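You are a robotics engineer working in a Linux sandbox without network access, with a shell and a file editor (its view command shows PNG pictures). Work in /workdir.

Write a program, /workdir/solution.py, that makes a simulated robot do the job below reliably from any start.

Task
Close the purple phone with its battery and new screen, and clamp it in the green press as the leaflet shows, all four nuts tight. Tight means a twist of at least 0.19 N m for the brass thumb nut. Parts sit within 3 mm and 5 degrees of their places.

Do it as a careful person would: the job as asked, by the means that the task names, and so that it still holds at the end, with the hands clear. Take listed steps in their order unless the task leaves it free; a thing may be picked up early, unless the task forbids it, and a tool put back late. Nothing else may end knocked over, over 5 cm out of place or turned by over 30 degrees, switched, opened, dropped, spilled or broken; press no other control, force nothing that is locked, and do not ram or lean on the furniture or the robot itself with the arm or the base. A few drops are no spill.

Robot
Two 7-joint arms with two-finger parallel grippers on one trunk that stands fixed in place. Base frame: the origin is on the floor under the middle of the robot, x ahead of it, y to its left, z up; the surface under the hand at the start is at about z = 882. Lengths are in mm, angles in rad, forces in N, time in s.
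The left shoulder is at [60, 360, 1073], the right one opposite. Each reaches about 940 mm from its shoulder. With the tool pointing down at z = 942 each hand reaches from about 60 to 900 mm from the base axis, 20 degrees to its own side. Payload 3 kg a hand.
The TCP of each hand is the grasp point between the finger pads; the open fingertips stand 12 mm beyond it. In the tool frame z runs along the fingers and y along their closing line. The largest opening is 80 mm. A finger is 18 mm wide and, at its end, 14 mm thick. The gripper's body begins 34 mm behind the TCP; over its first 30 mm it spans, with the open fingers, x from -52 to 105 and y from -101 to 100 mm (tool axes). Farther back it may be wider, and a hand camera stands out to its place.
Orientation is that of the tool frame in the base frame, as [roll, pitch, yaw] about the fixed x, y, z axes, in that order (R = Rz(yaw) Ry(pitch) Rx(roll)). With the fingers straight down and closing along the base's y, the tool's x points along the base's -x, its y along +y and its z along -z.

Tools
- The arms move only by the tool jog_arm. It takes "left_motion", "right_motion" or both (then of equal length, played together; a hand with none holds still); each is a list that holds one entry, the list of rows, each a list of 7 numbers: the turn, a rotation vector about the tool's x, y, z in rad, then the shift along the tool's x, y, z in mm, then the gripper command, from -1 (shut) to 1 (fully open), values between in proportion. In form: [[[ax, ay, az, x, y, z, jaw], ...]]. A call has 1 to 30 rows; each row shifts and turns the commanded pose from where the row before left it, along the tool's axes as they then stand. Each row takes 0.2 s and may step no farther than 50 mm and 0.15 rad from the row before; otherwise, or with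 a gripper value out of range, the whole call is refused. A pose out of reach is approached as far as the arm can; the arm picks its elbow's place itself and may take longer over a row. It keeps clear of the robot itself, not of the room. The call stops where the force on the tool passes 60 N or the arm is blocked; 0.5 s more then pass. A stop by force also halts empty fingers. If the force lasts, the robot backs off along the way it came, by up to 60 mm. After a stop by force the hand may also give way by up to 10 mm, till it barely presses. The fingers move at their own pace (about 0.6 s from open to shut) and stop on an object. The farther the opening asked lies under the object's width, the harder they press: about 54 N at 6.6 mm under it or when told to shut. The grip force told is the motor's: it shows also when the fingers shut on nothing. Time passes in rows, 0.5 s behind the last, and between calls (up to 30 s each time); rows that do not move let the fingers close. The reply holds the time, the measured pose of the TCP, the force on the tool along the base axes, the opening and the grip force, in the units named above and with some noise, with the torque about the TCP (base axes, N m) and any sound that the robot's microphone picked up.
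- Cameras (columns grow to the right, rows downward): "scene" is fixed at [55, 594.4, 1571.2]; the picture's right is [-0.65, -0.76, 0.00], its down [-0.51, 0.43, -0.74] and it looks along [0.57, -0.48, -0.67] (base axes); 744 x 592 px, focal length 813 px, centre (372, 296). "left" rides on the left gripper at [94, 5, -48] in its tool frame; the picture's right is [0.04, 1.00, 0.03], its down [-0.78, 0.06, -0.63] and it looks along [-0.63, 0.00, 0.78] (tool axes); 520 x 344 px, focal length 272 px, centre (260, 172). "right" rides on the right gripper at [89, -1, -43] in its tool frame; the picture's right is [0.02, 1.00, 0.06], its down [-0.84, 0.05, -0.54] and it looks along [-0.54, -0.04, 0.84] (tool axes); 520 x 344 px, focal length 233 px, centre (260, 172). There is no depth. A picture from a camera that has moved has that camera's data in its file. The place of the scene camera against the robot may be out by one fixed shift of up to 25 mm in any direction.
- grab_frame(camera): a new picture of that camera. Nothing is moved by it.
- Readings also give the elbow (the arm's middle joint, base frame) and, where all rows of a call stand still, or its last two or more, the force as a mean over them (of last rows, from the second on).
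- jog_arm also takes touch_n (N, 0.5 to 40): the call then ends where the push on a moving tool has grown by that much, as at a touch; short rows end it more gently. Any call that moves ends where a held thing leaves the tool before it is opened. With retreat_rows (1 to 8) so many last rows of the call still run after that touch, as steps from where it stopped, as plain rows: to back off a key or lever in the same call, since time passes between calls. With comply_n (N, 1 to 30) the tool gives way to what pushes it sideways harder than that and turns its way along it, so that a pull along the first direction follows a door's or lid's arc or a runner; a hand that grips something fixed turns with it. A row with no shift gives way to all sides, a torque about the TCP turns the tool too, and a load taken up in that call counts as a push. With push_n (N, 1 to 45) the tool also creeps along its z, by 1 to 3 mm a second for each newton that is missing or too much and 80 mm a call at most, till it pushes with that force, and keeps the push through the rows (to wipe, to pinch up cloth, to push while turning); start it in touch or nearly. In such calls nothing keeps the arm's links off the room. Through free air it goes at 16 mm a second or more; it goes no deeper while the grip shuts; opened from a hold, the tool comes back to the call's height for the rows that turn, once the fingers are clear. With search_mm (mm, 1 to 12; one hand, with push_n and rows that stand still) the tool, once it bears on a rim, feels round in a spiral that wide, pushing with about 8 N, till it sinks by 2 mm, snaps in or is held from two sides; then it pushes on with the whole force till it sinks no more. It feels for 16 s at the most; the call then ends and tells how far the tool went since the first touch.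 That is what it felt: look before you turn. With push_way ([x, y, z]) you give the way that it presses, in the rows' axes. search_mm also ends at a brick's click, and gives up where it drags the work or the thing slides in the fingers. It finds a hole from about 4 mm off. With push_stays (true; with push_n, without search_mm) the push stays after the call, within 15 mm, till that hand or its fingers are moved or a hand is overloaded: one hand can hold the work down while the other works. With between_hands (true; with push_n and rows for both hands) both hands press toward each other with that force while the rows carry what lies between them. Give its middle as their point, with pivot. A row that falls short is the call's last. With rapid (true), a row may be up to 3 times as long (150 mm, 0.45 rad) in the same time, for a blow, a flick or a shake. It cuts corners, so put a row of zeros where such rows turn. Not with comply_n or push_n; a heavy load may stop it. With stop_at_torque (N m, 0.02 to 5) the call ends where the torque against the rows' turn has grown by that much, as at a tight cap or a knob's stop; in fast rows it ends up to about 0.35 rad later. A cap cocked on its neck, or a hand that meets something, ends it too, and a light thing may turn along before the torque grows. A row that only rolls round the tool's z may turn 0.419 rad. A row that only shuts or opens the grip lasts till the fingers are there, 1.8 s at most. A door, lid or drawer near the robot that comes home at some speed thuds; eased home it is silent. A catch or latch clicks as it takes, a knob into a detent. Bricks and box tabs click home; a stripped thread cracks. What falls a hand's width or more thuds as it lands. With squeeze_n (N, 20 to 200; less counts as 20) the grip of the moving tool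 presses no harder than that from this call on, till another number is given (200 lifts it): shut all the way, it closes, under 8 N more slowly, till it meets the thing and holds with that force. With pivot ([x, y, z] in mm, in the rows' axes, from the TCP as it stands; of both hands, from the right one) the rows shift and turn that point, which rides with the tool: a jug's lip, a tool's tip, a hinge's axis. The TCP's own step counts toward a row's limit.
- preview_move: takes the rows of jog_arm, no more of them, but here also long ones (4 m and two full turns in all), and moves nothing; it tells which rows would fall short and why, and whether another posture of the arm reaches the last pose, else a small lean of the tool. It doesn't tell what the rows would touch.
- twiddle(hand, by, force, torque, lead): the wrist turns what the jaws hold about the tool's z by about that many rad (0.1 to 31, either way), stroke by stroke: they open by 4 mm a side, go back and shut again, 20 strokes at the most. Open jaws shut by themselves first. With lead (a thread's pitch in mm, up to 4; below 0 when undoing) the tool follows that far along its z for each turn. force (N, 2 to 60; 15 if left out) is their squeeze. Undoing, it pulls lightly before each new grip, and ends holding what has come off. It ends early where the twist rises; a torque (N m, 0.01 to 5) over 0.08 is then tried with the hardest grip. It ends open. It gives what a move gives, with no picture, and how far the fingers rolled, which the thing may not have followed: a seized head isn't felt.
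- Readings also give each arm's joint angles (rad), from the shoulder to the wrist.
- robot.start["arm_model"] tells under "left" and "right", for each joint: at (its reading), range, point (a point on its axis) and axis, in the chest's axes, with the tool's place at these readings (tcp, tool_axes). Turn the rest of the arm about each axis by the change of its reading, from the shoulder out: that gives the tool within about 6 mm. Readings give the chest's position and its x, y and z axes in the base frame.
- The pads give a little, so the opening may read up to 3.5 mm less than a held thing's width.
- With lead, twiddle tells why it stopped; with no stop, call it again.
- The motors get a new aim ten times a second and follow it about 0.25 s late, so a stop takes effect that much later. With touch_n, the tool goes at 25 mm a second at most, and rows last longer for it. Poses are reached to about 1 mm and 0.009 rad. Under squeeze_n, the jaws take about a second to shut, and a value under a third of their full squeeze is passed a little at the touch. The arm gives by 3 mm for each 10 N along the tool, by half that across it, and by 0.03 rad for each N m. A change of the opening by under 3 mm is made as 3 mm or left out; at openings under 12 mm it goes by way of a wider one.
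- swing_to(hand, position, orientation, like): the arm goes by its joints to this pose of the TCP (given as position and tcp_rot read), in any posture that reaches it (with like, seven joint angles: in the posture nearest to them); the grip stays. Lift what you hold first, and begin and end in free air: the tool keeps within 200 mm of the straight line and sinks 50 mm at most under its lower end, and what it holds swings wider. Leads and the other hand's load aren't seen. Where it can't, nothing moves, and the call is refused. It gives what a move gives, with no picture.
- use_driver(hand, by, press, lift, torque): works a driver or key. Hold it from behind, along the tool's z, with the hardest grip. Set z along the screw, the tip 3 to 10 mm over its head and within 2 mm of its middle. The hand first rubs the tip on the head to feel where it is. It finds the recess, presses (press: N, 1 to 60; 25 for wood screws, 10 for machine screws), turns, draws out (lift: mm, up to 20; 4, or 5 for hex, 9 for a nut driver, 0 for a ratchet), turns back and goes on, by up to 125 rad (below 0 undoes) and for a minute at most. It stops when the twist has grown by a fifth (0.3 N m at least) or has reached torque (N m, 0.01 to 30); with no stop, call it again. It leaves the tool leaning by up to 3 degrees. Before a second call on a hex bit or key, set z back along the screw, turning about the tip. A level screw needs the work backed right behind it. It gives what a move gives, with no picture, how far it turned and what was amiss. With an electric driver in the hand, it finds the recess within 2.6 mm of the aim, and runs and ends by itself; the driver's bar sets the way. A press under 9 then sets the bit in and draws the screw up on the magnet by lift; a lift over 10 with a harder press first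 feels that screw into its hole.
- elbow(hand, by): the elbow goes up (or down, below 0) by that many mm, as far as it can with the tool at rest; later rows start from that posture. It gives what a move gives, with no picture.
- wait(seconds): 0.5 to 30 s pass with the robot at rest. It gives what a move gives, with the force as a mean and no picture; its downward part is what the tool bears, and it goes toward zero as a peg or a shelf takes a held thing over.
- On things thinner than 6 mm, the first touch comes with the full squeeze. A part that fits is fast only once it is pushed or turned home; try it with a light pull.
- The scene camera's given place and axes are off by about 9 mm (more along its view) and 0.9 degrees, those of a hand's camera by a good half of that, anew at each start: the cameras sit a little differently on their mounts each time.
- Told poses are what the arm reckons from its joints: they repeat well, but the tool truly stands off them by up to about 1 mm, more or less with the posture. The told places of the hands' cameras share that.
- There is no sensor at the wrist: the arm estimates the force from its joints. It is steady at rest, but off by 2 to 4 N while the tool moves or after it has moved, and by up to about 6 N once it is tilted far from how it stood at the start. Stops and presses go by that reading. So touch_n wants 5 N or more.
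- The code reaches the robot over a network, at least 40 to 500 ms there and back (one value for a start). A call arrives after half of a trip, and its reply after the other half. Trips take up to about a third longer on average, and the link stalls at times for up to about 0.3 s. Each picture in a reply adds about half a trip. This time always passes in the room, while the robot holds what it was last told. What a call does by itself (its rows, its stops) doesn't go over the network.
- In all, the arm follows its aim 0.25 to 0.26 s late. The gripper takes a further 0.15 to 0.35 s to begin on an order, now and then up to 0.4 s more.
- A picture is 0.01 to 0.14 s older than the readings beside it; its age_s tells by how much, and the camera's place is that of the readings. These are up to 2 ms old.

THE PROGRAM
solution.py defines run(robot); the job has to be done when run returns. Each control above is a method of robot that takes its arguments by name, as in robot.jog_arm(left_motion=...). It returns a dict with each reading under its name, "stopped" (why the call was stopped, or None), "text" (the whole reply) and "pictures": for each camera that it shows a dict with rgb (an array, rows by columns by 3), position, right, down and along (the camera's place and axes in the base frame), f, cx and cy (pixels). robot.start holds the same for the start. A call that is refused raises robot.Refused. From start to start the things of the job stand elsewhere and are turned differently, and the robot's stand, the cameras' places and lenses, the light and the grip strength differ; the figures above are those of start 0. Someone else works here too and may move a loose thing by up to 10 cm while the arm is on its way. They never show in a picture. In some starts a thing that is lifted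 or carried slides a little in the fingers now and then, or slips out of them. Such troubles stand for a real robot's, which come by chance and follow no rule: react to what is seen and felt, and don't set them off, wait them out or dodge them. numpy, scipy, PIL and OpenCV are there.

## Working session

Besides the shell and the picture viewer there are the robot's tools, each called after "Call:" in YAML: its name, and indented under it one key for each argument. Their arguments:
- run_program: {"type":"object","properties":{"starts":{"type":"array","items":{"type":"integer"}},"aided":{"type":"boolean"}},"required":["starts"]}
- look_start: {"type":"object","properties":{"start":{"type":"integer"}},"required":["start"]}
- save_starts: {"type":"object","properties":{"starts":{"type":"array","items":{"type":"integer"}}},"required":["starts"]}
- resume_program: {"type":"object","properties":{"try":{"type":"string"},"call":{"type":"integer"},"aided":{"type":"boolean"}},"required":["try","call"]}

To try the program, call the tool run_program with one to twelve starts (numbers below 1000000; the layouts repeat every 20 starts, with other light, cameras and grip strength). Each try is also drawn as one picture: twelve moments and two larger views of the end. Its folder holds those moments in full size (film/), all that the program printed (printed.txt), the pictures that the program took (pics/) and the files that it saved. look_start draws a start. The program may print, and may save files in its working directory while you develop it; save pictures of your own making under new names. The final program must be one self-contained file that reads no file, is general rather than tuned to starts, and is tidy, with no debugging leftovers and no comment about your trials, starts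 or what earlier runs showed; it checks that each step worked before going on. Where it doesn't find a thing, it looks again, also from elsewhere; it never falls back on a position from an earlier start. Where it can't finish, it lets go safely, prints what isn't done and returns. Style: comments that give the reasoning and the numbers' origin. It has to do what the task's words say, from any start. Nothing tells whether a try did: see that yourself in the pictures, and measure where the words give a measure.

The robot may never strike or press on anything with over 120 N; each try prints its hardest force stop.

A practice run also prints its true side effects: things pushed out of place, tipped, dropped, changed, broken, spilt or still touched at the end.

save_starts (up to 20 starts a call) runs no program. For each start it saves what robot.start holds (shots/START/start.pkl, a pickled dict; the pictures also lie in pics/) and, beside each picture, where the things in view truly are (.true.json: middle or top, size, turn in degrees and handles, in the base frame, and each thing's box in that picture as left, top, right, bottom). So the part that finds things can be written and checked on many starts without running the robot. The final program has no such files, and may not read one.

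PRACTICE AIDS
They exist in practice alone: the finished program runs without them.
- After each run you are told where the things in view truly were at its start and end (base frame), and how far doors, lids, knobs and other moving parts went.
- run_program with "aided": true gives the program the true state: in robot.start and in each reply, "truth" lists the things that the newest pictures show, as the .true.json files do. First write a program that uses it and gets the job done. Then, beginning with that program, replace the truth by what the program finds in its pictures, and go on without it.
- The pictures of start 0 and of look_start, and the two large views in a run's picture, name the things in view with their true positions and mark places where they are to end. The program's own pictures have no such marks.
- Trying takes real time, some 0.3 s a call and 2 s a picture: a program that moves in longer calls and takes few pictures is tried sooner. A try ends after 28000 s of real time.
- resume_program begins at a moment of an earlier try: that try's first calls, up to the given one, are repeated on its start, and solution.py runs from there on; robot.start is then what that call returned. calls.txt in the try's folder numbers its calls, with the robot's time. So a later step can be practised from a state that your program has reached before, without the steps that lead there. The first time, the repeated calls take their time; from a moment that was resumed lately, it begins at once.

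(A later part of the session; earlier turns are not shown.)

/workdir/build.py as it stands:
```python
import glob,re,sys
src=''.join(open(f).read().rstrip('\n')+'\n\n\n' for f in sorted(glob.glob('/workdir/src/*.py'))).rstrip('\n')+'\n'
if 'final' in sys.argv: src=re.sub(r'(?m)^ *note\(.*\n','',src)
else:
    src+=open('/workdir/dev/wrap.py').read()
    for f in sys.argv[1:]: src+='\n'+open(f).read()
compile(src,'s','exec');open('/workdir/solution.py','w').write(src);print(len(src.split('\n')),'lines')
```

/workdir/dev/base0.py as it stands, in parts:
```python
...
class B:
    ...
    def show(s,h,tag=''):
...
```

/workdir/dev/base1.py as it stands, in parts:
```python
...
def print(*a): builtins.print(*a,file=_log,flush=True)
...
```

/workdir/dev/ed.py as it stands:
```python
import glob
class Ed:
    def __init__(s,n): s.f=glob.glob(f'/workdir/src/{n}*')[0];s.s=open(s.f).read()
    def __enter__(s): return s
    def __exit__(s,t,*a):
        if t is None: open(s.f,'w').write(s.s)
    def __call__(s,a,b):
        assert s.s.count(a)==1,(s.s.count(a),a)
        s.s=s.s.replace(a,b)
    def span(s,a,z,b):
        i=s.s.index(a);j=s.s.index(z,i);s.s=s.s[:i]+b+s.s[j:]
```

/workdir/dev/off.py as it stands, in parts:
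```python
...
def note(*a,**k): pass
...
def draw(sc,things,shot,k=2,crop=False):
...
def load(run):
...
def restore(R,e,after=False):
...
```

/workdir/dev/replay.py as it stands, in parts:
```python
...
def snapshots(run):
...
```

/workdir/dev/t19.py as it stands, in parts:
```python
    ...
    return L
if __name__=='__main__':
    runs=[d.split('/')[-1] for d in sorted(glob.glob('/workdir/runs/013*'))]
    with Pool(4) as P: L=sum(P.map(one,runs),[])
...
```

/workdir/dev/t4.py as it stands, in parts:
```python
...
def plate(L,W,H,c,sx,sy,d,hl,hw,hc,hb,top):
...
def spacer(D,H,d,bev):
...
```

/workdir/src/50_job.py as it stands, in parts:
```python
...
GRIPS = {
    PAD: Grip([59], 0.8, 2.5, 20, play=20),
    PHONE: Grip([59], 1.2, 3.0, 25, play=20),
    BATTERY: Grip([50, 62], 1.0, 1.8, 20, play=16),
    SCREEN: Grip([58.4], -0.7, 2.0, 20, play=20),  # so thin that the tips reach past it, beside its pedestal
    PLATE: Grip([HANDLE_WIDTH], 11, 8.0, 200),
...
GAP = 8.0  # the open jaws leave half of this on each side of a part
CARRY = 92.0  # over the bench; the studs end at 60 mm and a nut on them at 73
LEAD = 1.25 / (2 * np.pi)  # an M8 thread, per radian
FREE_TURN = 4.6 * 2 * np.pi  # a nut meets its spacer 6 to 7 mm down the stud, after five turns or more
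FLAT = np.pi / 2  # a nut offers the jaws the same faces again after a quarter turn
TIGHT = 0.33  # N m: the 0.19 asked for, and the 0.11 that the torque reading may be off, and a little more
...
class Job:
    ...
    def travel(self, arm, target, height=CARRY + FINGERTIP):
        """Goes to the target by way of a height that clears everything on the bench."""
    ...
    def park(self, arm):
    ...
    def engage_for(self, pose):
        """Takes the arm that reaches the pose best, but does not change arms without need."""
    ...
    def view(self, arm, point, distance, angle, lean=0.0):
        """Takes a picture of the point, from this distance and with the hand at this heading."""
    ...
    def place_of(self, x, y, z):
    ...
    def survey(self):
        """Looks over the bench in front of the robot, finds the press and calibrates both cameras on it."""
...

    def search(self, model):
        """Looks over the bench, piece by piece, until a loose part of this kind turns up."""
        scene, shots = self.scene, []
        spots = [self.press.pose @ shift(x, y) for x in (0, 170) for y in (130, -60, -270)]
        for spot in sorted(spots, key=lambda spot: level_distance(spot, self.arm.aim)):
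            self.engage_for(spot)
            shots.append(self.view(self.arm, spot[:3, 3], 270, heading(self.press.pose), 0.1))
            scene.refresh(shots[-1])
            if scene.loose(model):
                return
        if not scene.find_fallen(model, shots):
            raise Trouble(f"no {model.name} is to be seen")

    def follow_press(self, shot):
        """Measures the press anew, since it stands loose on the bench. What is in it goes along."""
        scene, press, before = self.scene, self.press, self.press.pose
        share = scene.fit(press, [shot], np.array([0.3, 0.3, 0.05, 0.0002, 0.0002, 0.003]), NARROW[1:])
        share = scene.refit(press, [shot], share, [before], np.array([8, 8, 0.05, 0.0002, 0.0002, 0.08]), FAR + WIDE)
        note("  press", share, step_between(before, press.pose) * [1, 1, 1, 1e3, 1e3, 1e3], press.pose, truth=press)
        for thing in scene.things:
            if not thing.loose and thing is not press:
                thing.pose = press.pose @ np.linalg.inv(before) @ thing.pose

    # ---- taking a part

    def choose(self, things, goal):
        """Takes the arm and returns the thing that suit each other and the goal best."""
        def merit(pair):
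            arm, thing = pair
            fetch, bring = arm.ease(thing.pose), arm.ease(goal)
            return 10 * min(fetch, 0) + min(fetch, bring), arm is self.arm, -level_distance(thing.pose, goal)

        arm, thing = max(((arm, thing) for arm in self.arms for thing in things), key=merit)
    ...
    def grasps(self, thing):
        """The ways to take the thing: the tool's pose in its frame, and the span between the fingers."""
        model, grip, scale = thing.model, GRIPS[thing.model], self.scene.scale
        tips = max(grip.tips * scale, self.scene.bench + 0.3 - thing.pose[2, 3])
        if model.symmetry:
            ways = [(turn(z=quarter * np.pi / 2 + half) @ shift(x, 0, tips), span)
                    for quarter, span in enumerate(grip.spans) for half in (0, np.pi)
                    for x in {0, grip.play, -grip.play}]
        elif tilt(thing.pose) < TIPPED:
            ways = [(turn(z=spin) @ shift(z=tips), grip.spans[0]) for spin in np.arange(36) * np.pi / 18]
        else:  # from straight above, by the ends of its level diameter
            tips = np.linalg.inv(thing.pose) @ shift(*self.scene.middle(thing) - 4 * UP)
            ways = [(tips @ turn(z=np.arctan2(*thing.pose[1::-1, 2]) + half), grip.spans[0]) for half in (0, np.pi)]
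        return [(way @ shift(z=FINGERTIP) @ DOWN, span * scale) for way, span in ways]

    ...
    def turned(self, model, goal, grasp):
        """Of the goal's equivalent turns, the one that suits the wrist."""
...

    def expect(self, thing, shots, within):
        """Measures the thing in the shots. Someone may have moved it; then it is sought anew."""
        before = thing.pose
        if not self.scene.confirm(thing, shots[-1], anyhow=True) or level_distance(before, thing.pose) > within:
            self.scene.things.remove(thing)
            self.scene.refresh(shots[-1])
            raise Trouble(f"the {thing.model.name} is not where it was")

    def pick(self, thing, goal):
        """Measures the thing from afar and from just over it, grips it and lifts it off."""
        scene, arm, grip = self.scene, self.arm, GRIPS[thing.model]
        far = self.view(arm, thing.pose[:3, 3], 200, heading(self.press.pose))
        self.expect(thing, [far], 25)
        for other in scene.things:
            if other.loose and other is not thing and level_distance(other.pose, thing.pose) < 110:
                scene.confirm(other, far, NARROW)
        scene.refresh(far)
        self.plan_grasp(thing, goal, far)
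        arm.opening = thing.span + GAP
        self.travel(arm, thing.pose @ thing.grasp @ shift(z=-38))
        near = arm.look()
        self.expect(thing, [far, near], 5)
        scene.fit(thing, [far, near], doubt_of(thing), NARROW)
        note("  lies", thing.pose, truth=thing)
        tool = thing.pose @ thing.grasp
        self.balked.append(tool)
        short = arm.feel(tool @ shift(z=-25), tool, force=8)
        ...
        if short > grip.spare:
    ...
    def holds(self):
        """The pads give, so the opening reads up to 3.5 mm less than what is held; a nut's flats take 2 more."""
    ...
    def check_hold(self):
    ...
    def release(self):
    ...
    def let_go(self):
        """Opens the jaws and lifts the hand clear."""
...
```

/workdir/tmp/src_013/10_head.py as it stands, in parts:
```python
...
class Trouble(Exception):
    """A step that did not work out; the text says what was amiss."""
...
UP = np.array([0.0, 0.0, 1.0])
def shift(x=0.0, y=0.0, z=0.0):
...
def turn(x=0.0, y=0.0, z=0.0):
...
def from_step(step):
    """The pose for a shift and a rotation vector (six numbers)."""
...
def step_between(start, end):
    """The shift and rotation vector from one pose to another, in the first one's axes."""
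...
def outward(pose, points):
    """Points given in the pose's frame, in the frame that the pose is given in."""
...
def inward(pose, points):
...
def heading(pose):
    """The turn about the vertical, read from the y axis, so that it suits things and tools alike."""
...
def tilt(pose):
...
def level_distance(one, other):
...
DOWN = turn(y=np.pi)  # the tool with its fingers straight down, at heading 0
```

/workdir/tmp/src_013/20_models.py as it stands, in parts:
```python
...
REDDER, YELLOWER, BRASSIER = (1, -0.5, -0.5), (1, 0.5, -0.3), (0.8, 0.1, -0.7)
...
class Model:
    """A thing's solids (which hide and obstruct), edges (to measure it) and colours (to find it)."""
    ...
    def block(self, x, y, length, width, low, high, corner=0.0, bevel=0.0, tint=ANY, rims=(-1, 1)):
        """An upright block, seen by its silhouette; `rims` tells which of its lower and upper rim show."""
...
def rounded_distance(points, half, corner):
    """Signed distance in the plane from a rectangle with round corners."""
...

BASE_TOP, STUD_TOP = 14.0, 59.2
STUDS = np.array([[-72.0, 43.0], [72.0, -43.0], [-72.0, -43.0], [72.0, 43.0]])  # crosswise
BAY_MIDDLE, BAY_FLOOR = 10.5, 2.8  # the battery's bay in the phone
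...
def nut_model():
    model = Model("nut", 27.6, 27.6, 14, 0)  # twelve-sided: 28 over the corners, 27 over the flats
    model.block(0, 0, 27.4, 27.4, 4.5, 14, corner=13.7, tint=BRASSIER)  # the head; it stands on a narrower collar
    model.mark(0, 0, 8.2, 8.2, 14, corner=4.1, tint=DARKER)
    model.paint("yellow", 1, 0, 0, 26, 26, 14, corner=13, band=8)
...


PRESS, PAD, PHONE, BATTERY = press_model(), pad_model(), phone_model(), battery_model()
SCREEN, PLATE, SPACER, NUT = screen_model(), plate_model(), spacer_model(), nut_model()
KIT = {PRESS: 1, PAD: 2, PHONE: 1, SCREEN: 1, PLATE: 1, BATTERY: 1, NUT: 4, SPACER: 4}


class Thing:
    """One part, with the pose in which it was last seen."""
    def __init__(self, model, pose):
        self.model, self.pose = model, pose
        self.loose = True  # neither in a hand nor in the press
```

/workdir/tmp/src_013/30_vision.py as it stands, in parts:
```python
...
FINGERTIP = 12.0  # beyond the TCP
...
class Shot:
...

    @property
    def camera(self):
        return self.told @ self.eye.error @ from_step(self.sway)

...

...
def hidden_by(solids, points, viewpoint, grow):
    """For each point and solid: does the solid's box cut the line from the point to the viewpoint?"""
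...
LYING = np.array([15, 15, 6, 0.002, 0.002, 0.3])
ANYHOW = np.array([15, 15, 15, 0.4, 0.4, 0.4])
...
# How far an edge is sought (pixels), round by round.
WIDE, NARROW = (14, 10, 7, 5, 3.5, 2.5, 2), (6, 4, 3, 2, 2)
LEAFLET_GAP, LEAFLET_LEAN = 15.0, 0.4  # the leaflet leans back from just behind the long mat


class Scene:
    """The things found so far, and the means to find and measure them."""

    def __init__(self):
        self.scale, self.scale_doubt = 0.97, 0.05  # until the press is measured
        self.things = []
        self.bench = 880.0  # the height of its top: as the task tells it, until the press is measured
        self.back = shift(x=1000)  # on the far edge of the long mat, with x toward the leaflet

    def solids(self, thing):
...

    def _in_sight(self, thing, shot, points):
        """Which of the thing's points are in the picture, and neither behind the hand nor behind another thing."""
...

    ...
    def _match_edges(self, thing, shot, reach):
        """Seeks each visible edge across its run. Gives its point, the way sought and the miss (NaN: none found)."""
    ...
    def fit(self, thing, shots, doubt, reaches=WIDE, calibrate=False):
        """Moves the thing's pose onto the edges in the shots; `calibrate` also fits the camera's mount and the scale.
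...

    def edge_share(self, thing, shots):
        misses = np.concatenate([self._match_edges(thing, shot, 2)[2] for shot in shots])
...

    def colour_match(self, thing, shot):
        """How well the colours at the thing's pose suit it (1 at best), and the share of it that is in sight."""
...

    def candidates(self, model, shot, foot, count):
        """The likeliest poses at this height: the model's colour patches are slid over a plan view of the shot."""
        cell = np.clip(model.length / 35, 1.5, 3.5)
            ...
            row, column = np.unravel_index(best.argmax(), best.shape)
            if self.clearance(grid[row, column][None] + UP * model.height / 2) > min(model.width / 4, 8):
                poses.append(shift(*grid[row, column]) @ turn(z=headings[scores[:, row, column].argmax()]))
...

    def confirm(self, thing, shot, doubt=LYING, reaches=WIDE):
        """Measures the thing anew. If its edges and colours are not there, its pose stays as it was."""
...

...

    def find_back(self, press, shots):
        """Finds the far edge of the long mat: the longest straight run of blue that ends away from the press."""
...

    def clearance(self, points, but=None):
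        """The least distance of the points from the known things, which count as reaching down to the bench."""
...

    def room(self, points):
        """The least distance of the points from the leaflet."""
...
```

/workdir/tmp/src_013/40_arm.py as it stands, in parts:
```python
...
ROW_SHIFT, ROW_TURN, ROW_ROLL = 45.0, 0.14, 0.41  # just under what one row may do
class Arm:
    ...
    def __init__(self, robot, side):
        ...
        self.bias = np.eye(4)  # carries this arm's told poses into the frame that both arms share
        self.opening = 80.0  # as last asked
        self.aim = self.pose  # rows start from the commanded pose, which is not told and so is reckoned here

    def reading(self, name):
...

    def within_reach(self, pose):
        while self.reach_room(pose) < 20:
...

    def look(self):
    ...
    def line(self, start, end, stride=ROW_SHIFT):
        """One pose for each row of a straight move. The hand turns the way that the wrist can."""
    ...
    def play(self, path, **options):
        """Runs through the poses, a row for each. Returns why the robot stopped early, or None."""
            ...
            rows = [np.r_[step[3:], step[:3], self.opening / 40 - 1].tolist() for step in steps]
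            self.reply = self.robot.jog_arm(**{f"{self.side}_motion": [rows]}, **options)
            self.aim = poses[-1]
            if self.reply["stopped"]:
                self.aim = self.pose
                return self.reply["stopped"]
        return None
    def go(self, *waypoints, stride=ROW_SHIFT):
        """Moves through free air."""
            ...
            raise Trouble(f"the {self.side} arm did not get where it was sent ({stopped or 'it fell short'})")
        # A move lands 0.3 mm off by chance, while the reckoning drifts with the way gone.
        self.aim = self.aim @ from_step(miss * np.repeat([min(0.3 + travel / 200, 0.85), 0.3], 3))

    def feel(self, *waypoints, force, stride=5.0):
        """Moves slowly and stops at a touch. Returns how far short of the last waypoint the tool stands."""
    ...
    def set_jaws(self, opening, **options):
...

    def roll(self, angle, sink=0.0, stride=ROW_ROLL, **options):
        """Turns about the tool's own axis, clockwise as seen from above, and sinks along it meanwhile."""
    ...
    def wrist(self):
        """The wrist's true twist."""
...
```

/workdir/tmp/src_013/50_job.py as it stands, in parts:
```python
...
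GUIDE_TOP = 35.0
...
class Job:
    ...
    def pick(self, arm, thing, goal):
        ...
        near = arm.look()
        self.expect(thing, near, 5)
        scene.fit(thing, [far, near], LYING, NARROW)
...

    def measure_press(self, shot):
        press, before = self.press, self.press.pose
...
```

```bash
cd /workdir && cat >> src/50_job.py <<'E'

    def set_aside(self):
        """Stands the held thing on a vacant pedestal, from where either arm can take it afresh."""
        scene, arm, thing = self.scene, self.arm, self.arm.load
        others = [other for other in scene.things if other is not thing]

        def merit(pose):  # free, in reach, and as far as may be from the press and the leaflet
            top = pose[None, :3, 3]
            return (scene.clearance(top, others) > 20, min(arm.ease(pose) for arm in self.arms) > 0,
                    min(level_distance(pose, self.press.pose), scene.room(top)))

        spot = max((pedestal.pose for pedestal in scene.pedestals
                    if not thing.model.symmetry or pedestal.model is PEDESTALS[thing.model]), key=merit)
        if thing.model.symmetry:
            spot = self.turned(thing.model, spot, thing.grasp)
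            tool = spot @ thing.grasp
        else:  # a tipped part is righted as far as the hand can lean this low, and falls flat from there
            spot = shift(*spot[:3, 3]) @ turn(z=heading(self.press.pose))
            lean = np.clip(np.arctan2(thing.grasp[2, 0], -thing.grasp[2, 2]), -0.3, 0.65)
            middle = UP * thing.model.height / 2
            tool = spot @ shift(*middle) @ turn(y=lean) @ DOWN @ shift(*-inward(thing.grasp, middle))
        self.travel(arm, shift(z=20) @ tool, CARRY + FINGERTIP + GRIPS[thing.model].tips)
        short = arm.feel(shift(z=-PEDESTAL) @ tool, force=7, stride=2)
        note("  aside", tool, short - PEDESTAL, truth=thing)
        thing.pose, thing.loose = shift(z=min(short - PEDESTAL, 0)) @ spot, True

    def clear_hand(self):
        """Leaves the hand empty and high, whatever state a broken-off step has left it in."""
        if self.arm.load and self.holds():
            self.set_aside()
        elif self.arm.load:
            self.scene.things.remove(self.arm.load)
        self.let_go()

    # ---- putting it in

    def measure_held(self, thing):
        """Measures how the thing sits in the fingers now, and the press in the same picture."""
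        self.check_hold()
        scene, shot = self.scene, self.arm.look()
        thing.pose = before = shot.tool @ np.linalg.inv(thing.grasp)
        if thing.model.symmetry:
            share = scene.fit(thing, [shot], np.array([1, 0.5, 0.1, 0.003, 0.02, 0.01]), WIDE[2:])
            share = scene.refit(thing, [shot], share, [before], np.array([5, 0.5, 3, 0.005, 0.2, 0.01]), FAR + WIDE)
        else:  # often only its near rim shows, which cannot tell forward from down; it is down that things slide
            share = scene.fit(thing, [shot], np.array([0.15, 0.3, 2, 1e-6, 1e-6, 1e-6]), WIDE[2:])
        note("  held", share, step_between(before, thing.pose) * [1, 1, 1, 1e3, 1e3, 1e3], self.arm.width, self.arm.reading("finger_force"), truth=thing)
        thing.grasp = np.linalg.inv(thing.pose) @ shot.tool
        self.follow_press(shot)

    def insert(self, thing, place, mouth):
        """Carries the thing over its place and lowers it; from the height `mouth` on it is guided."""
        arm, model = self.arm, thing.model
        if not model.symmetry:  # a round part's frame is turned to the hand's
            thing.grasp = turn(z=-heading(thing.grasp)) @ thing.grasp
        place = np.linalg.inv(self.press.pose) @ self.turned(model, self.press.pose @ place, thing.grasp)
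        mouth *= self.scene.scale

        def tool(height, ahead=0.0):
            return self.press.pose @ shift(z=height - place[2, 3]) @ place @ shift(x=ahead) @ thing.grasp

        self.travel(arm, tool(CARRY), CARRY + thing.grasp[2, 3])
        self.measure_held(thing)
        for ahead in (0, 0, 1.3, -1.3):  # the jaws centre it sideways, so a miss is most likely a lengthwise one
            arm.go(tool(mouth + 5), stride=20)
            self.measure_held(thing)
            note("  off", ahead, step_between(tool(mouth + 5), arm.pose) * [1, 1, 1, 1e3, 1e3, 1e3])
            floor = place[2, 3]
            if model is BATTERY:  # the fingers come to rest on the phone's rim before it is down
                floor += PHONE.height - BAY_FLOOR + FINGERTIP - thing.grasp[2, 3]
            short = arm.feel(tool(mouth + 3, ahead), tool(floor - 2, ahead), force=10, stride=2) - 2
            note("  down", short, step_between(tool(floor), arm.pose) * [1, 1, 1, 1e3, 1e3, 1e3], arm.reading("ft_force"), arm.width)
            self.check_hold()
            if short < 3.5 and (model is not NUT or self.start_thread(thing)):
                thing.pose = self.press.pose @ place
                return
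            arm.go(shift(z=tool(mouth + 5)[2, 3] - arm.aim[2, 3]) @ arm.aim, stride=10)
        raise Trouble(f"the {model.name} does not go in")

    def sits(self, thing, shot):
        """Whether the shot shows the thing at its pose, within the task's 3 mm and 5 degrees."""
        goal, flat = thing.pose, thing.model.symmetry > 0
        share = self.scene.fit(thing, [shot], np.repeat([3, 0.05 if flat else 1e-6], 3))
        match = self.scene.colour_match(thing, shot)[0]
        miss = np.abs(step_between(goal, thing.pose))
        note("  inspect", share, self.scene.colour_match(thing, shot), step_between(goal, thing.pose) * [1, 1, 1, 1e3, 1e3, 1e3], truth=thing)
        thing.pose = goal
        # One picture tells the height less well, and a spacer is no whiter than the plate.
        return share > 0.55 and (match > 0.5 or not flat) and np.all(miss < [3, 3, 4, 0.087, 0.087, 0.087])

    def take_stock(self, thing, place):
        """Looks at the press after a mishap. Tells whether a thing lost from the hand has fallen into its place."""
        scene = self.scene
        shot = self.view(self.arm, outward(self.press.pose, UP * BASE_TOP), 230, heading(self.press.pose))
        self.follow_press(shot, scene.candidates(PRESS, shot, scene.bench, 2, []))
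        if not thing or thing.loose or thing.model is NUT:
            return False
        thing.pose = self.press.pose @ place
        return self.sits(thing, shot)

    def add(self, model, place, mouth):
        """Brings one part of this kind to its place in the press."""
        scene, thing, trouble = self.scene, None, None
        for _ in range(7):
            note("ADD", model.name)
            try:
                self.clear_hand()
                if trouble and self.take_stock(thing, place):
                    scene.things.append(thing)
                    return thing
                if scene.missing(model):
                    self.search(model)
                goal, loose = self.press.pose @ place, scene.loose(model)
                thing = self.choose([thing] if thing in loose else loose, goal)
                self.pick(thing, goal)
                if tilt(thing.grasp) > 0.1 or self.arm.ease(goal) < 0:
                    continue  # it is set aside: to right it, or for the other arm
                self.insert(thing, place, mouth)
                self.let_go()
                # A spacer that went down the stud cannot be amiss, nor a nut that held when pulled.
                if not model.symmetry or self.sits(thing, self.arm.look()):
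                    return thing
                scene.things.remove(thing)
                raise Trouble(f"the {model.name} does not sit in its place")
            except Trouble as latest:
                note("TROUBLE", latest)
                trouble = latest
        raise Trouble(f"a {model.name} could not be put in: {trouble}")

    # ---- the nuts

    def stroke(self, nut, angle, stride=ROW_ROLL, **options):
        """Turns the gripped nut by the angle, or as far as the wrist can. Tells why the robot stopped early."""
        arm = self.arm
        before, end = arm.twist(arm.pose), arm.twist_range[0]
        angle = min(angle, before - end - 0.3, 1.1 * (arm.wrist - end - 0.25))  # other joints do a tenth of a roll
        stopped = arm.roll(angle, angle * LEAD * self.scene.scale, stride, **options)
        nut.turned += before - arm.twist(arm.pose)
        note("  stroke", angle, nut.turned / 2 / np.pi, bool(stopped), arm.pose, arm.reading("ft_force"), arm.wrist, arm.width, truth=nut, level=1)
        return stopped

    def start_thread(self, nut):
        """Gives a nut that bears on its stud a first turn, and tries with a light pull whether it has taken."""
        arm = self.arm
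        nut.turned = 0.0
        self.stroke(nut, 2 * np.pi, 0.3)
        seat = shift(z=arm.pose[2, 3] - arm.aim[2, 3]) @ arm.aim
        arm.play([shift(z=2.5) @ seat] * 2)  # the arm gives by this much at 8 N
        rise = arm.pose[2, 3] - seat[2, 3]
        note("  pull", rise, arm.reading("ft_force"))
        arm.play([seat])
        self.check_hold()
        return rise < 0.7

    def nut_pose(self, nut):
        """Where the turns so far have brought the nut from its pose on top of the stud."""
        return nut.pose @ shift(z=-nut.turned * LEAD * self.scene.scale) @ turn(z=-nut.turned)

    def nut_hold(self, nut, angle):
        """The tool's pose on the nut's flats, with the wrist wound back for a stroke of this angle."""
        arm = self.arm
        twist = min(arm.twist_range.mean() + (angle + FLAT) / 2, arm.twist_range[1] - 0.3)
        hold = self.nut_pose(nut) @ shift(z=GRIPS[NUT].tips + FINGERTIP) @ DOWN
        return hold @ turn(z=FLAT * np.ceil((arm.twist(hold) - twist) / FLAT))

    def reach_nut(self, nut, angle):
        """Puts the open fingers round a nut on its stud. Turning the others may have shifted the press."""
        self.engage_for(nut.pose)
        scene, arm = self.scene, self.arm
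        arm.opening = nut.span + GAP
        self.travel(arm, shift(z=35) @ self.nut_hold(nut, angle))
        shot, seen = arm.look(), Thing(NUT, self.nut_pose(nut))
        scene.things.remove(nut)
        share = scene.fit(seen, [shot], np.array([6, 6, 0.02, 1e-6, 1e-6, 1e-6]))
        scene.things.append(nut)
        note("  nut", share, seen.pose[:3, 3] - self.nut_pose(nut)[:3, 3], seen.pose, truth=seen)
        if share < 0.5:
            raise Trouble("a nut is not to be seen on its stud")
        self.move_press(seen.pose @ np.linalg.inv(self.nut_pose(nut)))
        if arm.feel(shift(z=20) @ self.nut_hold(nut, angle), self.nut_hold(nut, angle), force=10) > 4:
            raise Trouble("the fingers do not get round a nut")

    def grip_nut(self, nut, squeeze):
        self.arm.set_jaws(0.0, squeeze_n=squeeze)
        self.arm.load = nut
        self.check_hold()

    def run_down(self, nut):
        """Spins the nut down, stroke by stroke, until it is just short of its spacer."""
        self.reach_nut(nut, FREE_TURN - nut.turned)
        arm = self.arm
        for _ in range(9):
            self.grip_nut(nut, GRIPS[NUT].squeeze)
            self.stroke(nut, FREE_TURN - nut.turned, stop_at_torque=0.6)
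            self.release()
            if nut.turned > FREE_TURN - 0.5:
                return
            arm.correct_aim(0.6)
            hold = self.nut_hold(nut, FREE_TURN - nut.turned)
            arm.roll(arm.twist(arm.aim) - arm.twist(hold), end=hold)

    def tighten(self, nut):
        """Turns the nut on by a third of a turn at most. Tells whether it took the twist of a tight one."""
        self.reach_nut(nut, 2.4)
        arm = self.arm
        self.grip_nut(nut, 200)
        # Slowly, as the arm stops late and the press slides on the bench from 0.7 N m on.
        if not self.stroke(nut, 2.2, 0.04, stop_at_torque=0.4):
            return False
        self.stroke(nut, 0.07, 0.03)  # the stop has eased the arm; load it again to read the twist at rest
        held = arm.reading("ft_torque")[2]
        self.release()
        note("  twist", held - arm.reading("ft_torque")[2], nut.turned / 2 / np.pi, truth=nut)
        return held - arm.reading("ft_torque")[2] > TIGHT

    def clamp(self, nuts):
        """Takes the nuts crosswise, round after round, so that the plate goes down evenly, until all stay tight."""
        pending, failures = list(nuts), 0
        for _ in range(48):
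            nut = pending.pop(0)
            note("NUT", nuts.index(nut))
            before, tight = nut.turned, False
            try:
                if nut.turned < FREE_TURN - 0.5:
                    self.run_down(nut)
                else:
                    tight = self.tighten(nut)
                self.let_go()
            except Trouble as trouble:
                note("TROUBLE", trouble)
                self.let_go()
                failures += 1
                if failures > 5:
                    raise
                self.take_stock(None, None)
            if nut.turned - before > 0.6:  # more than the give of arm and pads: that may have eased the others
                pending += [other for other in nuts if other not in pending + [nut]]
            if not tight:
                pending.append(nut)
            if not pending:
                return
        raise Trouble(f"{len(pending)} of the nuts do not get tight")

    # ---- the whole

    def work(self):
        """The leaflet's steps. Each part's height is the sum of those under it."""
        self.survey()
        self.add(PAD, self.place_of(0, 0, BASE_TOP), GUIDE_TOP)
        self.add(PHONE, self.place_of(0, 0, 20), GUIDE_TOP)
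        self.add(BATTERY, self.place_of(BAY_MIDDLE, 0, 20 + BAY_FLOOR), 20 + PHONE.height)
        self.add(SCREEN, self.place_of(0, 0, 27.6), GUIDE_TOP)
        self.add(PAD, self.place_of(0, 0, 30.4), GUIDE_TOP)
        self.add(PLATE, self.place_of(0, 0, 36.2), STUD_TOP)
        for x, y in STUDS:
            self.add(SPACER, self.place_of(x, y, 44.2), STUD_TOP)
        self.clamp([self.add(NUT, self.place_of(x, y, STUD_TOP - 0.5), STUD_TOP) for x, y in STUDS])

    def withdraw(self):
        """Puts down what is still held and takes the hand away from the work."""
        if self.arm:
            self.clear_hand()
            self.park(self.arm)


def run(robot):
    job = Job(robot)
    try:
        job.work()
        print("The phone is closed and clamped, all four nuts are tight.")
    except Trouble as trouble:
        print(f"Not done, the phone is not clamped: {trouble}.")
    try:
        job.withdraw()
    except Trouble as trouble:
        print(f"The hand could not be taken clear: {trouble}.")
E
python - <<'E'
import sys; sys.path.insert(0,'dev')
from ed import Ed
with Ed(20) as r:
    r('BASE_TOP, STUD_TOP = 14.0, 59.2','MAT, PEDESTAL = 5.0, 12.0  # the small parts lie on a mat, each flat one on a pedestal of its own\nBASE_TOP, GUIDE_TOP, STUD_TOP = 14.0, 35.0, 59.2')
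    r('''    model.block(0, 0, 27.4, 27.4, 4.5, 14, corner=13.7, tint=BRASSIER)  # the head; it stands on a narrower collar
''','''    model.block(0, 0, 15.5, 15.5, 0, 4.5, corner=7.75, tint=BRASSIER, rims=(-1,))  # the collar
    model.block(0, 0, 27.4, 27.4, 4.5, 14, corner=13.7, tint=BRASSIER)
''')
    r('''PRESS, PAD, PHONE, BATTERY =''','''def pedestal_model(part):
    """Its origin is on its top, where the part lay."""
    model = Model("pedestal", part.length, part.width, PEDESTAL, np.pi)
    model.block(0, 0, 0.85 * part.length, 0.8 * part.width, -PEDESTAL, 0)
    return model


PRESS, PAD, PHONE, BATTERY =''')
    r('''NUT: 4, SPACER: 4}
''','''NUT: 4, SPACER: 4}
PEDESTALS = {part: pedestal_model(part) for part in (PAD, PHONE, BATTERY, SCREEN, PLATE)}
''')
    r('''nor in the press
''','''nor in the press
        self.grasp, self.span = None, None  # the tool's pose in its frame, and its size between the fingers
        self.turned = 0.0  # how far a nut has been screwed on
''')
with Ed(30) as r:
    r('WIDE, NARROW = (14,','FAR, WIDE, NARROW = (30, 22), (14,')
    r('''behind the long mat

''','''behind the long mat
TIPPED = 0.2  # a round part that leans more than this cannot be taken along its axis


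def doubt_of(thing):
    return LYING if tilt(thing.pose) < 0.03 else ANYHOW

''')
    r('''        self.things = []
''','''        self.things, self.pedestals = [], []
''')
    r('''    def _in_sight(''','''    def middle(self, thing):
        return outward(thing.pose, UP * thing.model.height * self.scale / 2)

    def loose(self, model):
        return [thing for thing in self.things if thing.model is model and thing.loose]

    def missing(self, model):
        return KIT[model] - sum(thing.model is model for thing in self.things)

    def _in_sight(''')
    r('''    def edge_share(''','''    def refit(self, thing, shots, share, starts, doubt, reaches=WIDE):
        """After a poor fit, tries again from other poses and with more freedom. Only a clear gain is kept."""
        if share < 0.75:
            least, best = max(share + 0.15, 0.65), thing.pose
            for thing.pose in starts:
                tried = self.fit(thing, shots, doubt, reaches)
                if tried > least and thing.pose[2, 2] > -0.25:
                    share, least, best = tried, tried, thing.pose
                    note("  refit", thing.model.name, share, best)
            thing.pose = best
        return share

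    def edge_share(''')
    r('''    def candidates(self, model, shot, foot, count):
        """The likeliest poses at this height: the model's colour patches are slid over a plan view of the shot."""''',
      '''    def candidates(self, model, shot, foot, count, others):
        """The likeliest poses at this height, clear of the others: the colour patches are slid over a plan view."""''')
    r('UP * model.height / 2) > min(','UP * model.height / 2, others) > min(')
    r.span('    def confirm(','    def find_back(','''    def confirm(self, thing, shot, reaches=WIDE, anyhow=False):
        """Measures the thing anew; with `anyhow` it need not lie level.

        Returns how well its edges and colours show. If they do not, that is 0 and its pose stays as it was.
        """
        before = thing.pose
        share = self.fit(thing, [shot], doubt_of(thing), reaches)
        if anyhow:
            middle = shift(z=thing.model.height / 2)
            tips = [turn()] if thing.model.symmetry else [
                turn(lean * np.cos(way), lean * np.sin(way)) for lean in (0.7, 1.5) for way in np.arange(8) * np.pi / 4]
            starts = [before @ middle @ tip @ np.linalg.inv(middle) for tip in tips]
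            share = self.refit(thing, [shot], share, starts, ANYHOW)
        match, sight = self.colour_match(thing, shot)
        note("  confirm", thing.model.name, share, match, sight, thing.pose, level=1)
        if share > 0.5 and share * min(match, 1) > 0.4 and sight > 0.4:
            return share * min(match, 1)
        thing.pose = before
        return 0

    def refresh(self, shot):
        """Forgets the loose things that a close shot shows to be gone, and looks in it for those that are missing."""
        for thing in [thing for thing in self.things if thing.loose and level_distance(thing.pose, shot.camera) < 200]:
            match, sight = self.colour_match(thing, shot)
            if sight > 0.9 and match < 0.3 and not self.confirm(thing, shot):
                note("  gone", thing.model.name, thing.pose, match, truth=thing)
                self.things.remove(thing)
        for model in KIT:
            self.find(model, shot)

    def find(self, model, shot):
        """Looks for the missing parts of this kind, at the height at which they are laid out."""
        if not self.missing(model):
            return
        foot = self.bench + (0 if model is PRESS else PEDESTAL - 1 if model.symmetry else MAT - 1)
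        for pose in self.candidates(model, shot, foot, self.missing(model) + 2, self.things):
            thing = Thing(model, pose)
            if self.missing(model) and self.confirm(thing, shot, WIDE if model.symmetry else NARROW):
                if self.clearance(self.middle(thing)[None], self.things) > 2:
                    note("  found", model.name, thing.pose, truth=thing, level=1)
                    self.things.append(thing)

    def find_fallen(self, model, shots):
        """Looks for one part that may lie any way up, from the bare bench to the top of the pressure plate."""
        alike = [thing for thing in self.things if thing.model is model]
        best, least = [], 0.5
        for shot in shots:
            for height in (3, 18, 33, 48):
                for pose in self.candidates(model, shot, self.bench + height, KIT[model] + 1, alike):
                    thing = Thing(model, pose)
                    merit = self.colour_match(thing, shot)[0] > 0.4 and self.confirm(thing, shot, anyhow=True)
                    middle = self.middle(thing)
                    if merit > least and -5 < middle[2] - self.bench < 75 and not any(
                            hidden_by(self.solids(other), inward(other.pose, [2 * middle - shot.camera[:3, 3]]),
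                                      inward(other.pose, shot.camera[:3, 3]), 0).any() for other in alike):
                        best, least = [thing], merit
                        note("  fallen", model.name, merit, thing.pose, truth=thing)
        self.things += best

    def leave_pedestal(self, thing):
        """Notes the pedestal that a flat part is first taken from."""
        model = PEDESTALS.get(thing.model)
        known = [pedestal for pedestal in self.pedestals if pedestal.model is model]
        if model and len(known) < sum(other.model is thing.model and not other.loose for other in self.things):
            self.pedestals.append(Thing(model, shift(*thing.pose[:3, 3]) @ turn(z=heading(thing.pose))))

''')
    r.span('    def clearance(','    def room(','''    def clearance(self, points, things):
        """The least distance of the points from these things, which count as reaching down to the bench."""
        least = np.inf
        for thing in things:
            local = inward(thing.pose, points)
            local = local[np.linalg.norm(local, axis=1) < thing.model.length * 0.7 + 30]
            for middle, half, corner in self.solids(thing) if len(local) else ():
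                beside = rounded_distance(local[:, :2] - middle[:2], half[:2], corner)
                least = min(least, np.maximum(beside, local[:, 2] - middle[2] - half[2]).min())
        return least

''')
with Ed(40) as r:
    r('''as last asked
''','''as last asked
        self.load = None  # the thing that the jaws have been shut on
''')
    r('''    def within_reach(''','''    def ease(self, pose):
        """How far a place on the bench lies inside the ring that the upright hand reaches; 40 mm are plenty."""
        distance = level_distance(self.shoulder, pose)
        return min(distance - 260, 795 - distance, 40)

    def within_reach(''')
    r('''            self.reply = self.robot.jog_arm(**{f"{self.side}_motion": [rows]}, **options)
''','''            try:
                self.reply = self.robot.jog_arm(**{f"{self.side}_motion": [rows]}, **options)
            except self.robot.Refused as refusal:
                raise Trouble(f"a move of the {self.side} arm was refused ({refusal})") from refusal
''')
    r('''        # A move lands 0.3 mm off by chance, while the reckoning drifts with the way gone.
        self.aim = self.aim @ from_step(miss * np.repeat([min(0.3 + travel / 200, 0.85), 0.3], 3))
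''','''        self.correct_aim(min(0.3 + travel / 200, 0.85))

    def correct_aim(self, trust):
        """The reckoning drifts with the way gone, while a free move lands only 0.3 mm off by chance."""
        self.aim = self.aim @ from_step(step_between(self.aim, self.pose) * np.repeat([trust, 0.3], 3))
''')
    r.span('    def roll(','    @property\n    def wrist(','''    def roll(self, angle, sink=0.0, stride=ROW_ROLL, end=None, **options):
        """Turns about the tool's own axis, clockwise as seen from above, and sinks along it meanwhile.

        With `end`, it first steps onto the axis of that pose, at which the turn then ends.
        """
        path = [] if end is None else self.line(self.aim, end @ turn(z=-angle))
        start, count = (path or [self.aim])[-1], int(abs(angle) / stride) + 1
        path += [start @ shift(z=part * sink) @ turn(z=part * angle) for part in np.arange(1, count + 1) / count]
        stopped = self.play(path, **options)
        if abs(step_between(self.aim, self.pose)[5]) > 0.08:  # the wrist has come to its stop
            self.aim = self.pose
        return stopped

''')
with Ed(50) as r:
    r.span('    def search(','    # ---- taking a part','''    def search(self, model):
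        """Looks over the bench, piece by piece, until all parts of this kind are accounted for."""
        scene, shots = self.scene, []
        spots = [self.press.pose @ shift(x, y) for x in (0, 170) for y in (130, -60, -270)]
        for spot in sorted(spots, key=lambda spot: level_distance(spot, self.arm.aim)):
            self.engage_for(spot)
            shots.append(self.view(self.arm, spot[:3, 3], 270, heading(self.press.pose), 0.1))
            scene.refresh(shots[-1])
            if not scene.missing(model):
                return
        scene.find_fallen(model, shots)
        if not scene.loose(model):
            raise Trouble(f"no {model.name} is to be seen")

    def follow_press(self, shot, elsewhere=()):
        """Measures the press anew, since it stands loose on the bench."""
        scene, press, before = self.scene, self.press, self.press.pose
        share = scene.fit(press, [shot], np.array([0.3, 0.3, 0.05, 0.0002, 0.0002, 0.003]), NARROW[1:])
        share = scene.refit(press, [shot], share, [before, *elsewhere], np.array([8, 8, 0.05, 0.0002, 0.0002, 0.08]))
        note("  press", share, step_between(before, press.pose) * [1, 1, 1, 1e3, 1e3, 1e3], press.pose, truth=press)
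        change, press.pose = press.pose @ np.linalg.inv(before), before
        if share < 0.3:
            raise Trouble("the press is not where it was")
        self.move_press(change)

    def move_press(self, change):
        """Notes that the press has moved, with all that is in it."""
        for thing in self.scene.things:
            if not thing.loose:
                thing.pose = change @ thing.pose

''')
    r('tips = max(grip.tips * scale, self.scene.bench + 0.3 - thing.pose[2, 3])','tips = grip.tips * scale')
    r('''            tips = np.linalg.inv(thing.pose) @ shift(*self.scene.middle(thing) - 4 * UP)
            ways = [(tips @ turn(z=np.arctan2(*thing.pose[1::-1, 2]) + half), grip.spans[0]) for half in (0, np.pi)]
''','''            level = np.linalg.inv(thing.pose) @ shift(*self.scene.middle(thing) - 4 * UP)
            facing = np.arctan2(thing.pose[1, 2], thing.pose[0, 2])
            halves = (np.pi,) if tilt(thing.pose) > 1 else (np.pi, 0)  # it is righted best if it faces the camera
            ways = [(level @ turn(z=facing + half), grip.spans[0]) for half in halves]
''')
    r.span('    def expect(','    def pick(','''    def expect(self, thing, shot, within, anyhow=False):
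        """Measures the thing in the shot. Someone may have moved it; then it is sought anew."""
        before = thing.pose
        if not self.scene.confirm(thing, shot, anyhow=anyhow) or level_distance(before, thing.pose) > within:
            self.scene.things.remove(thing)
            self.scene.refresh(shot)
            raise Trouble(f"the {thing.model.name} is not where it was")

''')
    r('self.expect(thing, [far], 25)','self.expect(thing, far, 25, anyhow=True)')
    r('self.expect(thing, [far, near], 5)','self.expect(thing, near, 5)')
E
python build.py; cat > dev/t20.py <<'E'
from off import *
from multiprocessing import Pool
PL=dict(pad=[(0,14),(0,30.4)],phone=[(0,20)],battery=[(10.5,22.8)],screen=[(0,27.6)])
SEQ=[(PAD,0,14),(PHONE,0,20),(BATTERY,10.5,22.8),(SCREEN,0,27.6),(PAD,0,30.4),(PLATE,0,36.2)]
def one(run):
    R=load(run); L=[];k=0
    for e in snapshots(run):
        if e['who']=='measure_press':
            sc,th,shots=restore(R,e,True); p=th.pose
            s=sc.refit(th,shots,e['share'],[e['before']],np.array([8,8,.05,.0002,.0002,.08]))
            L.append(('press',e['share'],s,level_distance(p,th.pose),run[-3:],e['n']))
            th.pose=shift(40,55)@p; s=sc.fit(th,shots,e['doubt'],NARROW[1:]); s=sc.refit(th,shots,s,[shift(40,55)@p],np.array([8,8,.05,.0002,.0002,.08])); L.append(('away',s))
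            th.pose=shift(4,-5)@p; s=sc.fit(th,shots,e['doubt'],NARROW[1:]); s=sc.refit(th,shots,s,[shift(4,-5)@p],np.array([8,8,.05,.0002,.0002,.08])); L.append(('slid',s,level_distance(p,th.pose)))
        if e['who']=='inspect' and k<6:
            sc,th,shots=restore(R,e,True); k+=1
            L.append(('there%d'%k,e['share'],sc.colour_match(th,shots[0])[0]))
            if k<6:
                m,x,z=SEQ[k]; t=Thing(m,sc.things[0].pose@shift(x*sc.scale,0,z*sc.scale)); s=sc.fit(t,shots,np.repeat([3,.05],3)); L.append(('empty%d'%(k+1),s,sc.colour_match(t,shots[0])[0]))
            else:
                for x,y in STUDS:
                    t=Thing(SPACER,sc.things[0].pose@shift(*np.array([x,y,44.2])*sc.scale)); s=sc.fit(t,shots,np.repeat([3,1e-6],3)); L.append(('empty7',s,0))
        if e['who']=='pick' and e['name']=='nut':
            sc,th,shots=restore(R,e); s=sc.fit(th,shots,LYING,NARROW); L.append(('nut',s,*step_between(e['after'],th.pose)[:3]))
    return L
if __name__=='__main__':
    runs=[d.split('/')[-1] for d in sorted(glob.glob('/workdir/runs/013*'))]
    with Pool(2) as P: L=sum(P.map(one,runs),[])
    for n in sorted({x[0] for x in L}):
        A=np.array([x[1:4] if n!='nut' else x[1:] for x in L if x[0]==n],float); print(n,len(A),*[np.percentile(A[:,j],[0,5,50,95,100]) for j in range(A.shape[1])])
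    print([(round(x[1],2),round(x[2],2),round(x[3],1),*x[4:]) for x in [(y[0],*map(float,y[1:4]),*y[4:]) for y in L if y[0]=='press'] if x[1]<.45 or x[3]>0])
E
cd dev; time python t20.py
```

```text
1439 lines
away 257 [0.   0.   0.05 0.17 0.36]
empty2 12 [0.21 0.22 0.28 0.39 0.39] [0. 0. 0. 0. 0.]
empty3 12 [0.   0.19 0.56 0.57 0.57] [-0.17 -0.17 -0.16 -0.14 -0.14]
empty4 11 [0.36 0.39 0.48 0.58 0.58] [-0.3  -0.3  -0.14 -0.07 -0.05]
empty5 11 [0.09 0.09 0.18 0.42 0.51] [0. 0. 0. 0. 0.]
empty6 11 [0.19 0.21 0.29 0.41 0.45] [0.01 0.01 0.03 0.09 0.1 ]
empty7 44 [0.   0.   0.21 0.36 0.5 ] [0. 0. 0. 0. 0.]
nut 27 [0.91 0.91 0.94 0.96 0.97] [-0. -0.  0.  0.  0.] [-0. -0.  0.  0.  0.] [-0. -0.  0.  0.  0.]
press 257 [0.   0.37 0.88 0.97 1.  ] [0.   0.49 0.89 0.97 1.  ] [0.   0.   0.   0.03 4.58]
slid 257 [0.   0.08 0.56 0.96 1.  ] [0.   0.01 6.06 6.73 7.29]
there1 12 [0.95 0.95 0.97 0.98 0.98] [0.9  0.92 0.99 1.   1.  ]
there2 12 [0.86 0.87 0.9  0.94 0.96] [0.83 0.85 0.93 0.94 0.94]
there3 11 [0.89 0.9  0.98 1.   1.  ] [0.83 0.87 0.97 0.99 0.99]
there4 11 [0.74 0.76 0.85 0.93 0.93] [0.7  0.7  0.76 0.87 0.92]
there5 11 [0.95 0.95 0.97 1.   1.  ] [0.89 0.94 0.99 1.   1.  ]
there6 11 [0.94 0.94 0.97 0.98 0.98] [0.88 0.89 0.91 0.95 0.95]
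[(0.5, 0.83, 1.8, '101', 196), (0.55, 0.74, 0.6, '101', 305), (0.43, 0.43, 0.0, '101', 353), (0.1, 0.1, 0.0, '102', 67), (0.5, 1.0, 0.1, '103', 132), (0.44, 0.82, 1.9, '104', 368), (0.7, 0.88, 3.4, '104', 370), (0.0, 0.0, 0.0, '105', 131), (0.0, 0.0, 0.0, '105', 133), (0.31, 0.31, 0.0, '105', 193), (0.22, 0.71, 3.2, '105', 260), (0.29, 0.29, 0.0, '105', 262), (0.24, 0.72, 3.4, '105', 265), (0.31, 0.31, 0.0, '105', 268), (0.44, 0.44, 0.0, '111', 206), (0.09, 0.09, 0.0, '111', 252), (0.1, 0.1, 0.0, '111', 254), (0.47, 0.81, 4.6, '111', 302), (0.3, 0.3, 0.0, '111', 304), (0.53, 0.76, 0.7, '111', 351), (0.38, 0.38, 0.0, '113', 161), (0.54, 0.95, 2.3, '113', 309), (0.39, 0.92, 2.1, '113', 311), (0.25, 0.86, 3.4, '113', 357), (0.2, 0.2, 0.0, '113', 359), (0.5, 0.88, 1.6, '116', 362)]
real	0m15.187s
user	0m29.041s
sys	0m0.441s
```

```bash
cd /workdir/dev && rm -f ../tmp/a.png; python - <<'E'
from off import *
W=Image.new('RGB',(1500,662))
for j,(s,n) in enumerate(((105,193),(105,260),(113,161),(104,368),(101,353),(116,362))):
    run=f'013_start{s}';R=load(run)
    e=[e for e in snapshots(run) if e['who']=='measure_press' and e['n']==n][0]
    sc,th,shots=restore(R,e,True)
    t=[t for t in R[n][2]['truth'] if t['name'].endswith('press')]; t0=[t for t in R[14][2]['truth']+R[16][2]['truth'] if t['name'].endswith('press')]
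    print(s,n,len(sc._match_edges(th,shots[0],2)[2]),th.pose[:3,3],np.degrees(heading(th.pose)).round(1),t[0]['centre'],t[0]['yaw'],t0[0]['centre'],t0[0]['yaw'])
    W.paste(draw(sc,[th],shots[0],k=2).resize((500,331),Image.LANCZOS),(j%3*500,j//3*331))
W.save('../tmp/a.png')
E
```

```text
105 193 64 [348.34 183.78 888.95] -4.0 [348.0, 184.0, 918.0] -4.0 [348.0, 184.0, 918.0] -4.0
105 260 50 [348.26 183.71 888.95] -4.1 [351.0, 182.0, 918.0] -4.0 [348.0, 184.0, 918.0] -4.0
113 161 84 [399.97  65.25 874.79] -1.0 [400.0, 65.0, 903.0] -1.0 [400.0, 66.0, 903.0] -1.0
104 368 16 [381.56 129.07 875.32] 5.6 [380.0, 128.0, 903.0] 6.0 [381.0, 130.0, 903.0] 5.0
101 353 14 [399.44  93.21 876.08] 2.6 [398.0, 90.0, 905.0] 3.0 [399.0, 92.0, 905.0] 3.0
116 362 16 [339.8  150.33 884.34] 14.0 [340.0, 149.0, 914.0] 14.0 [340.0, 151.0, 914.0] 14.0
```

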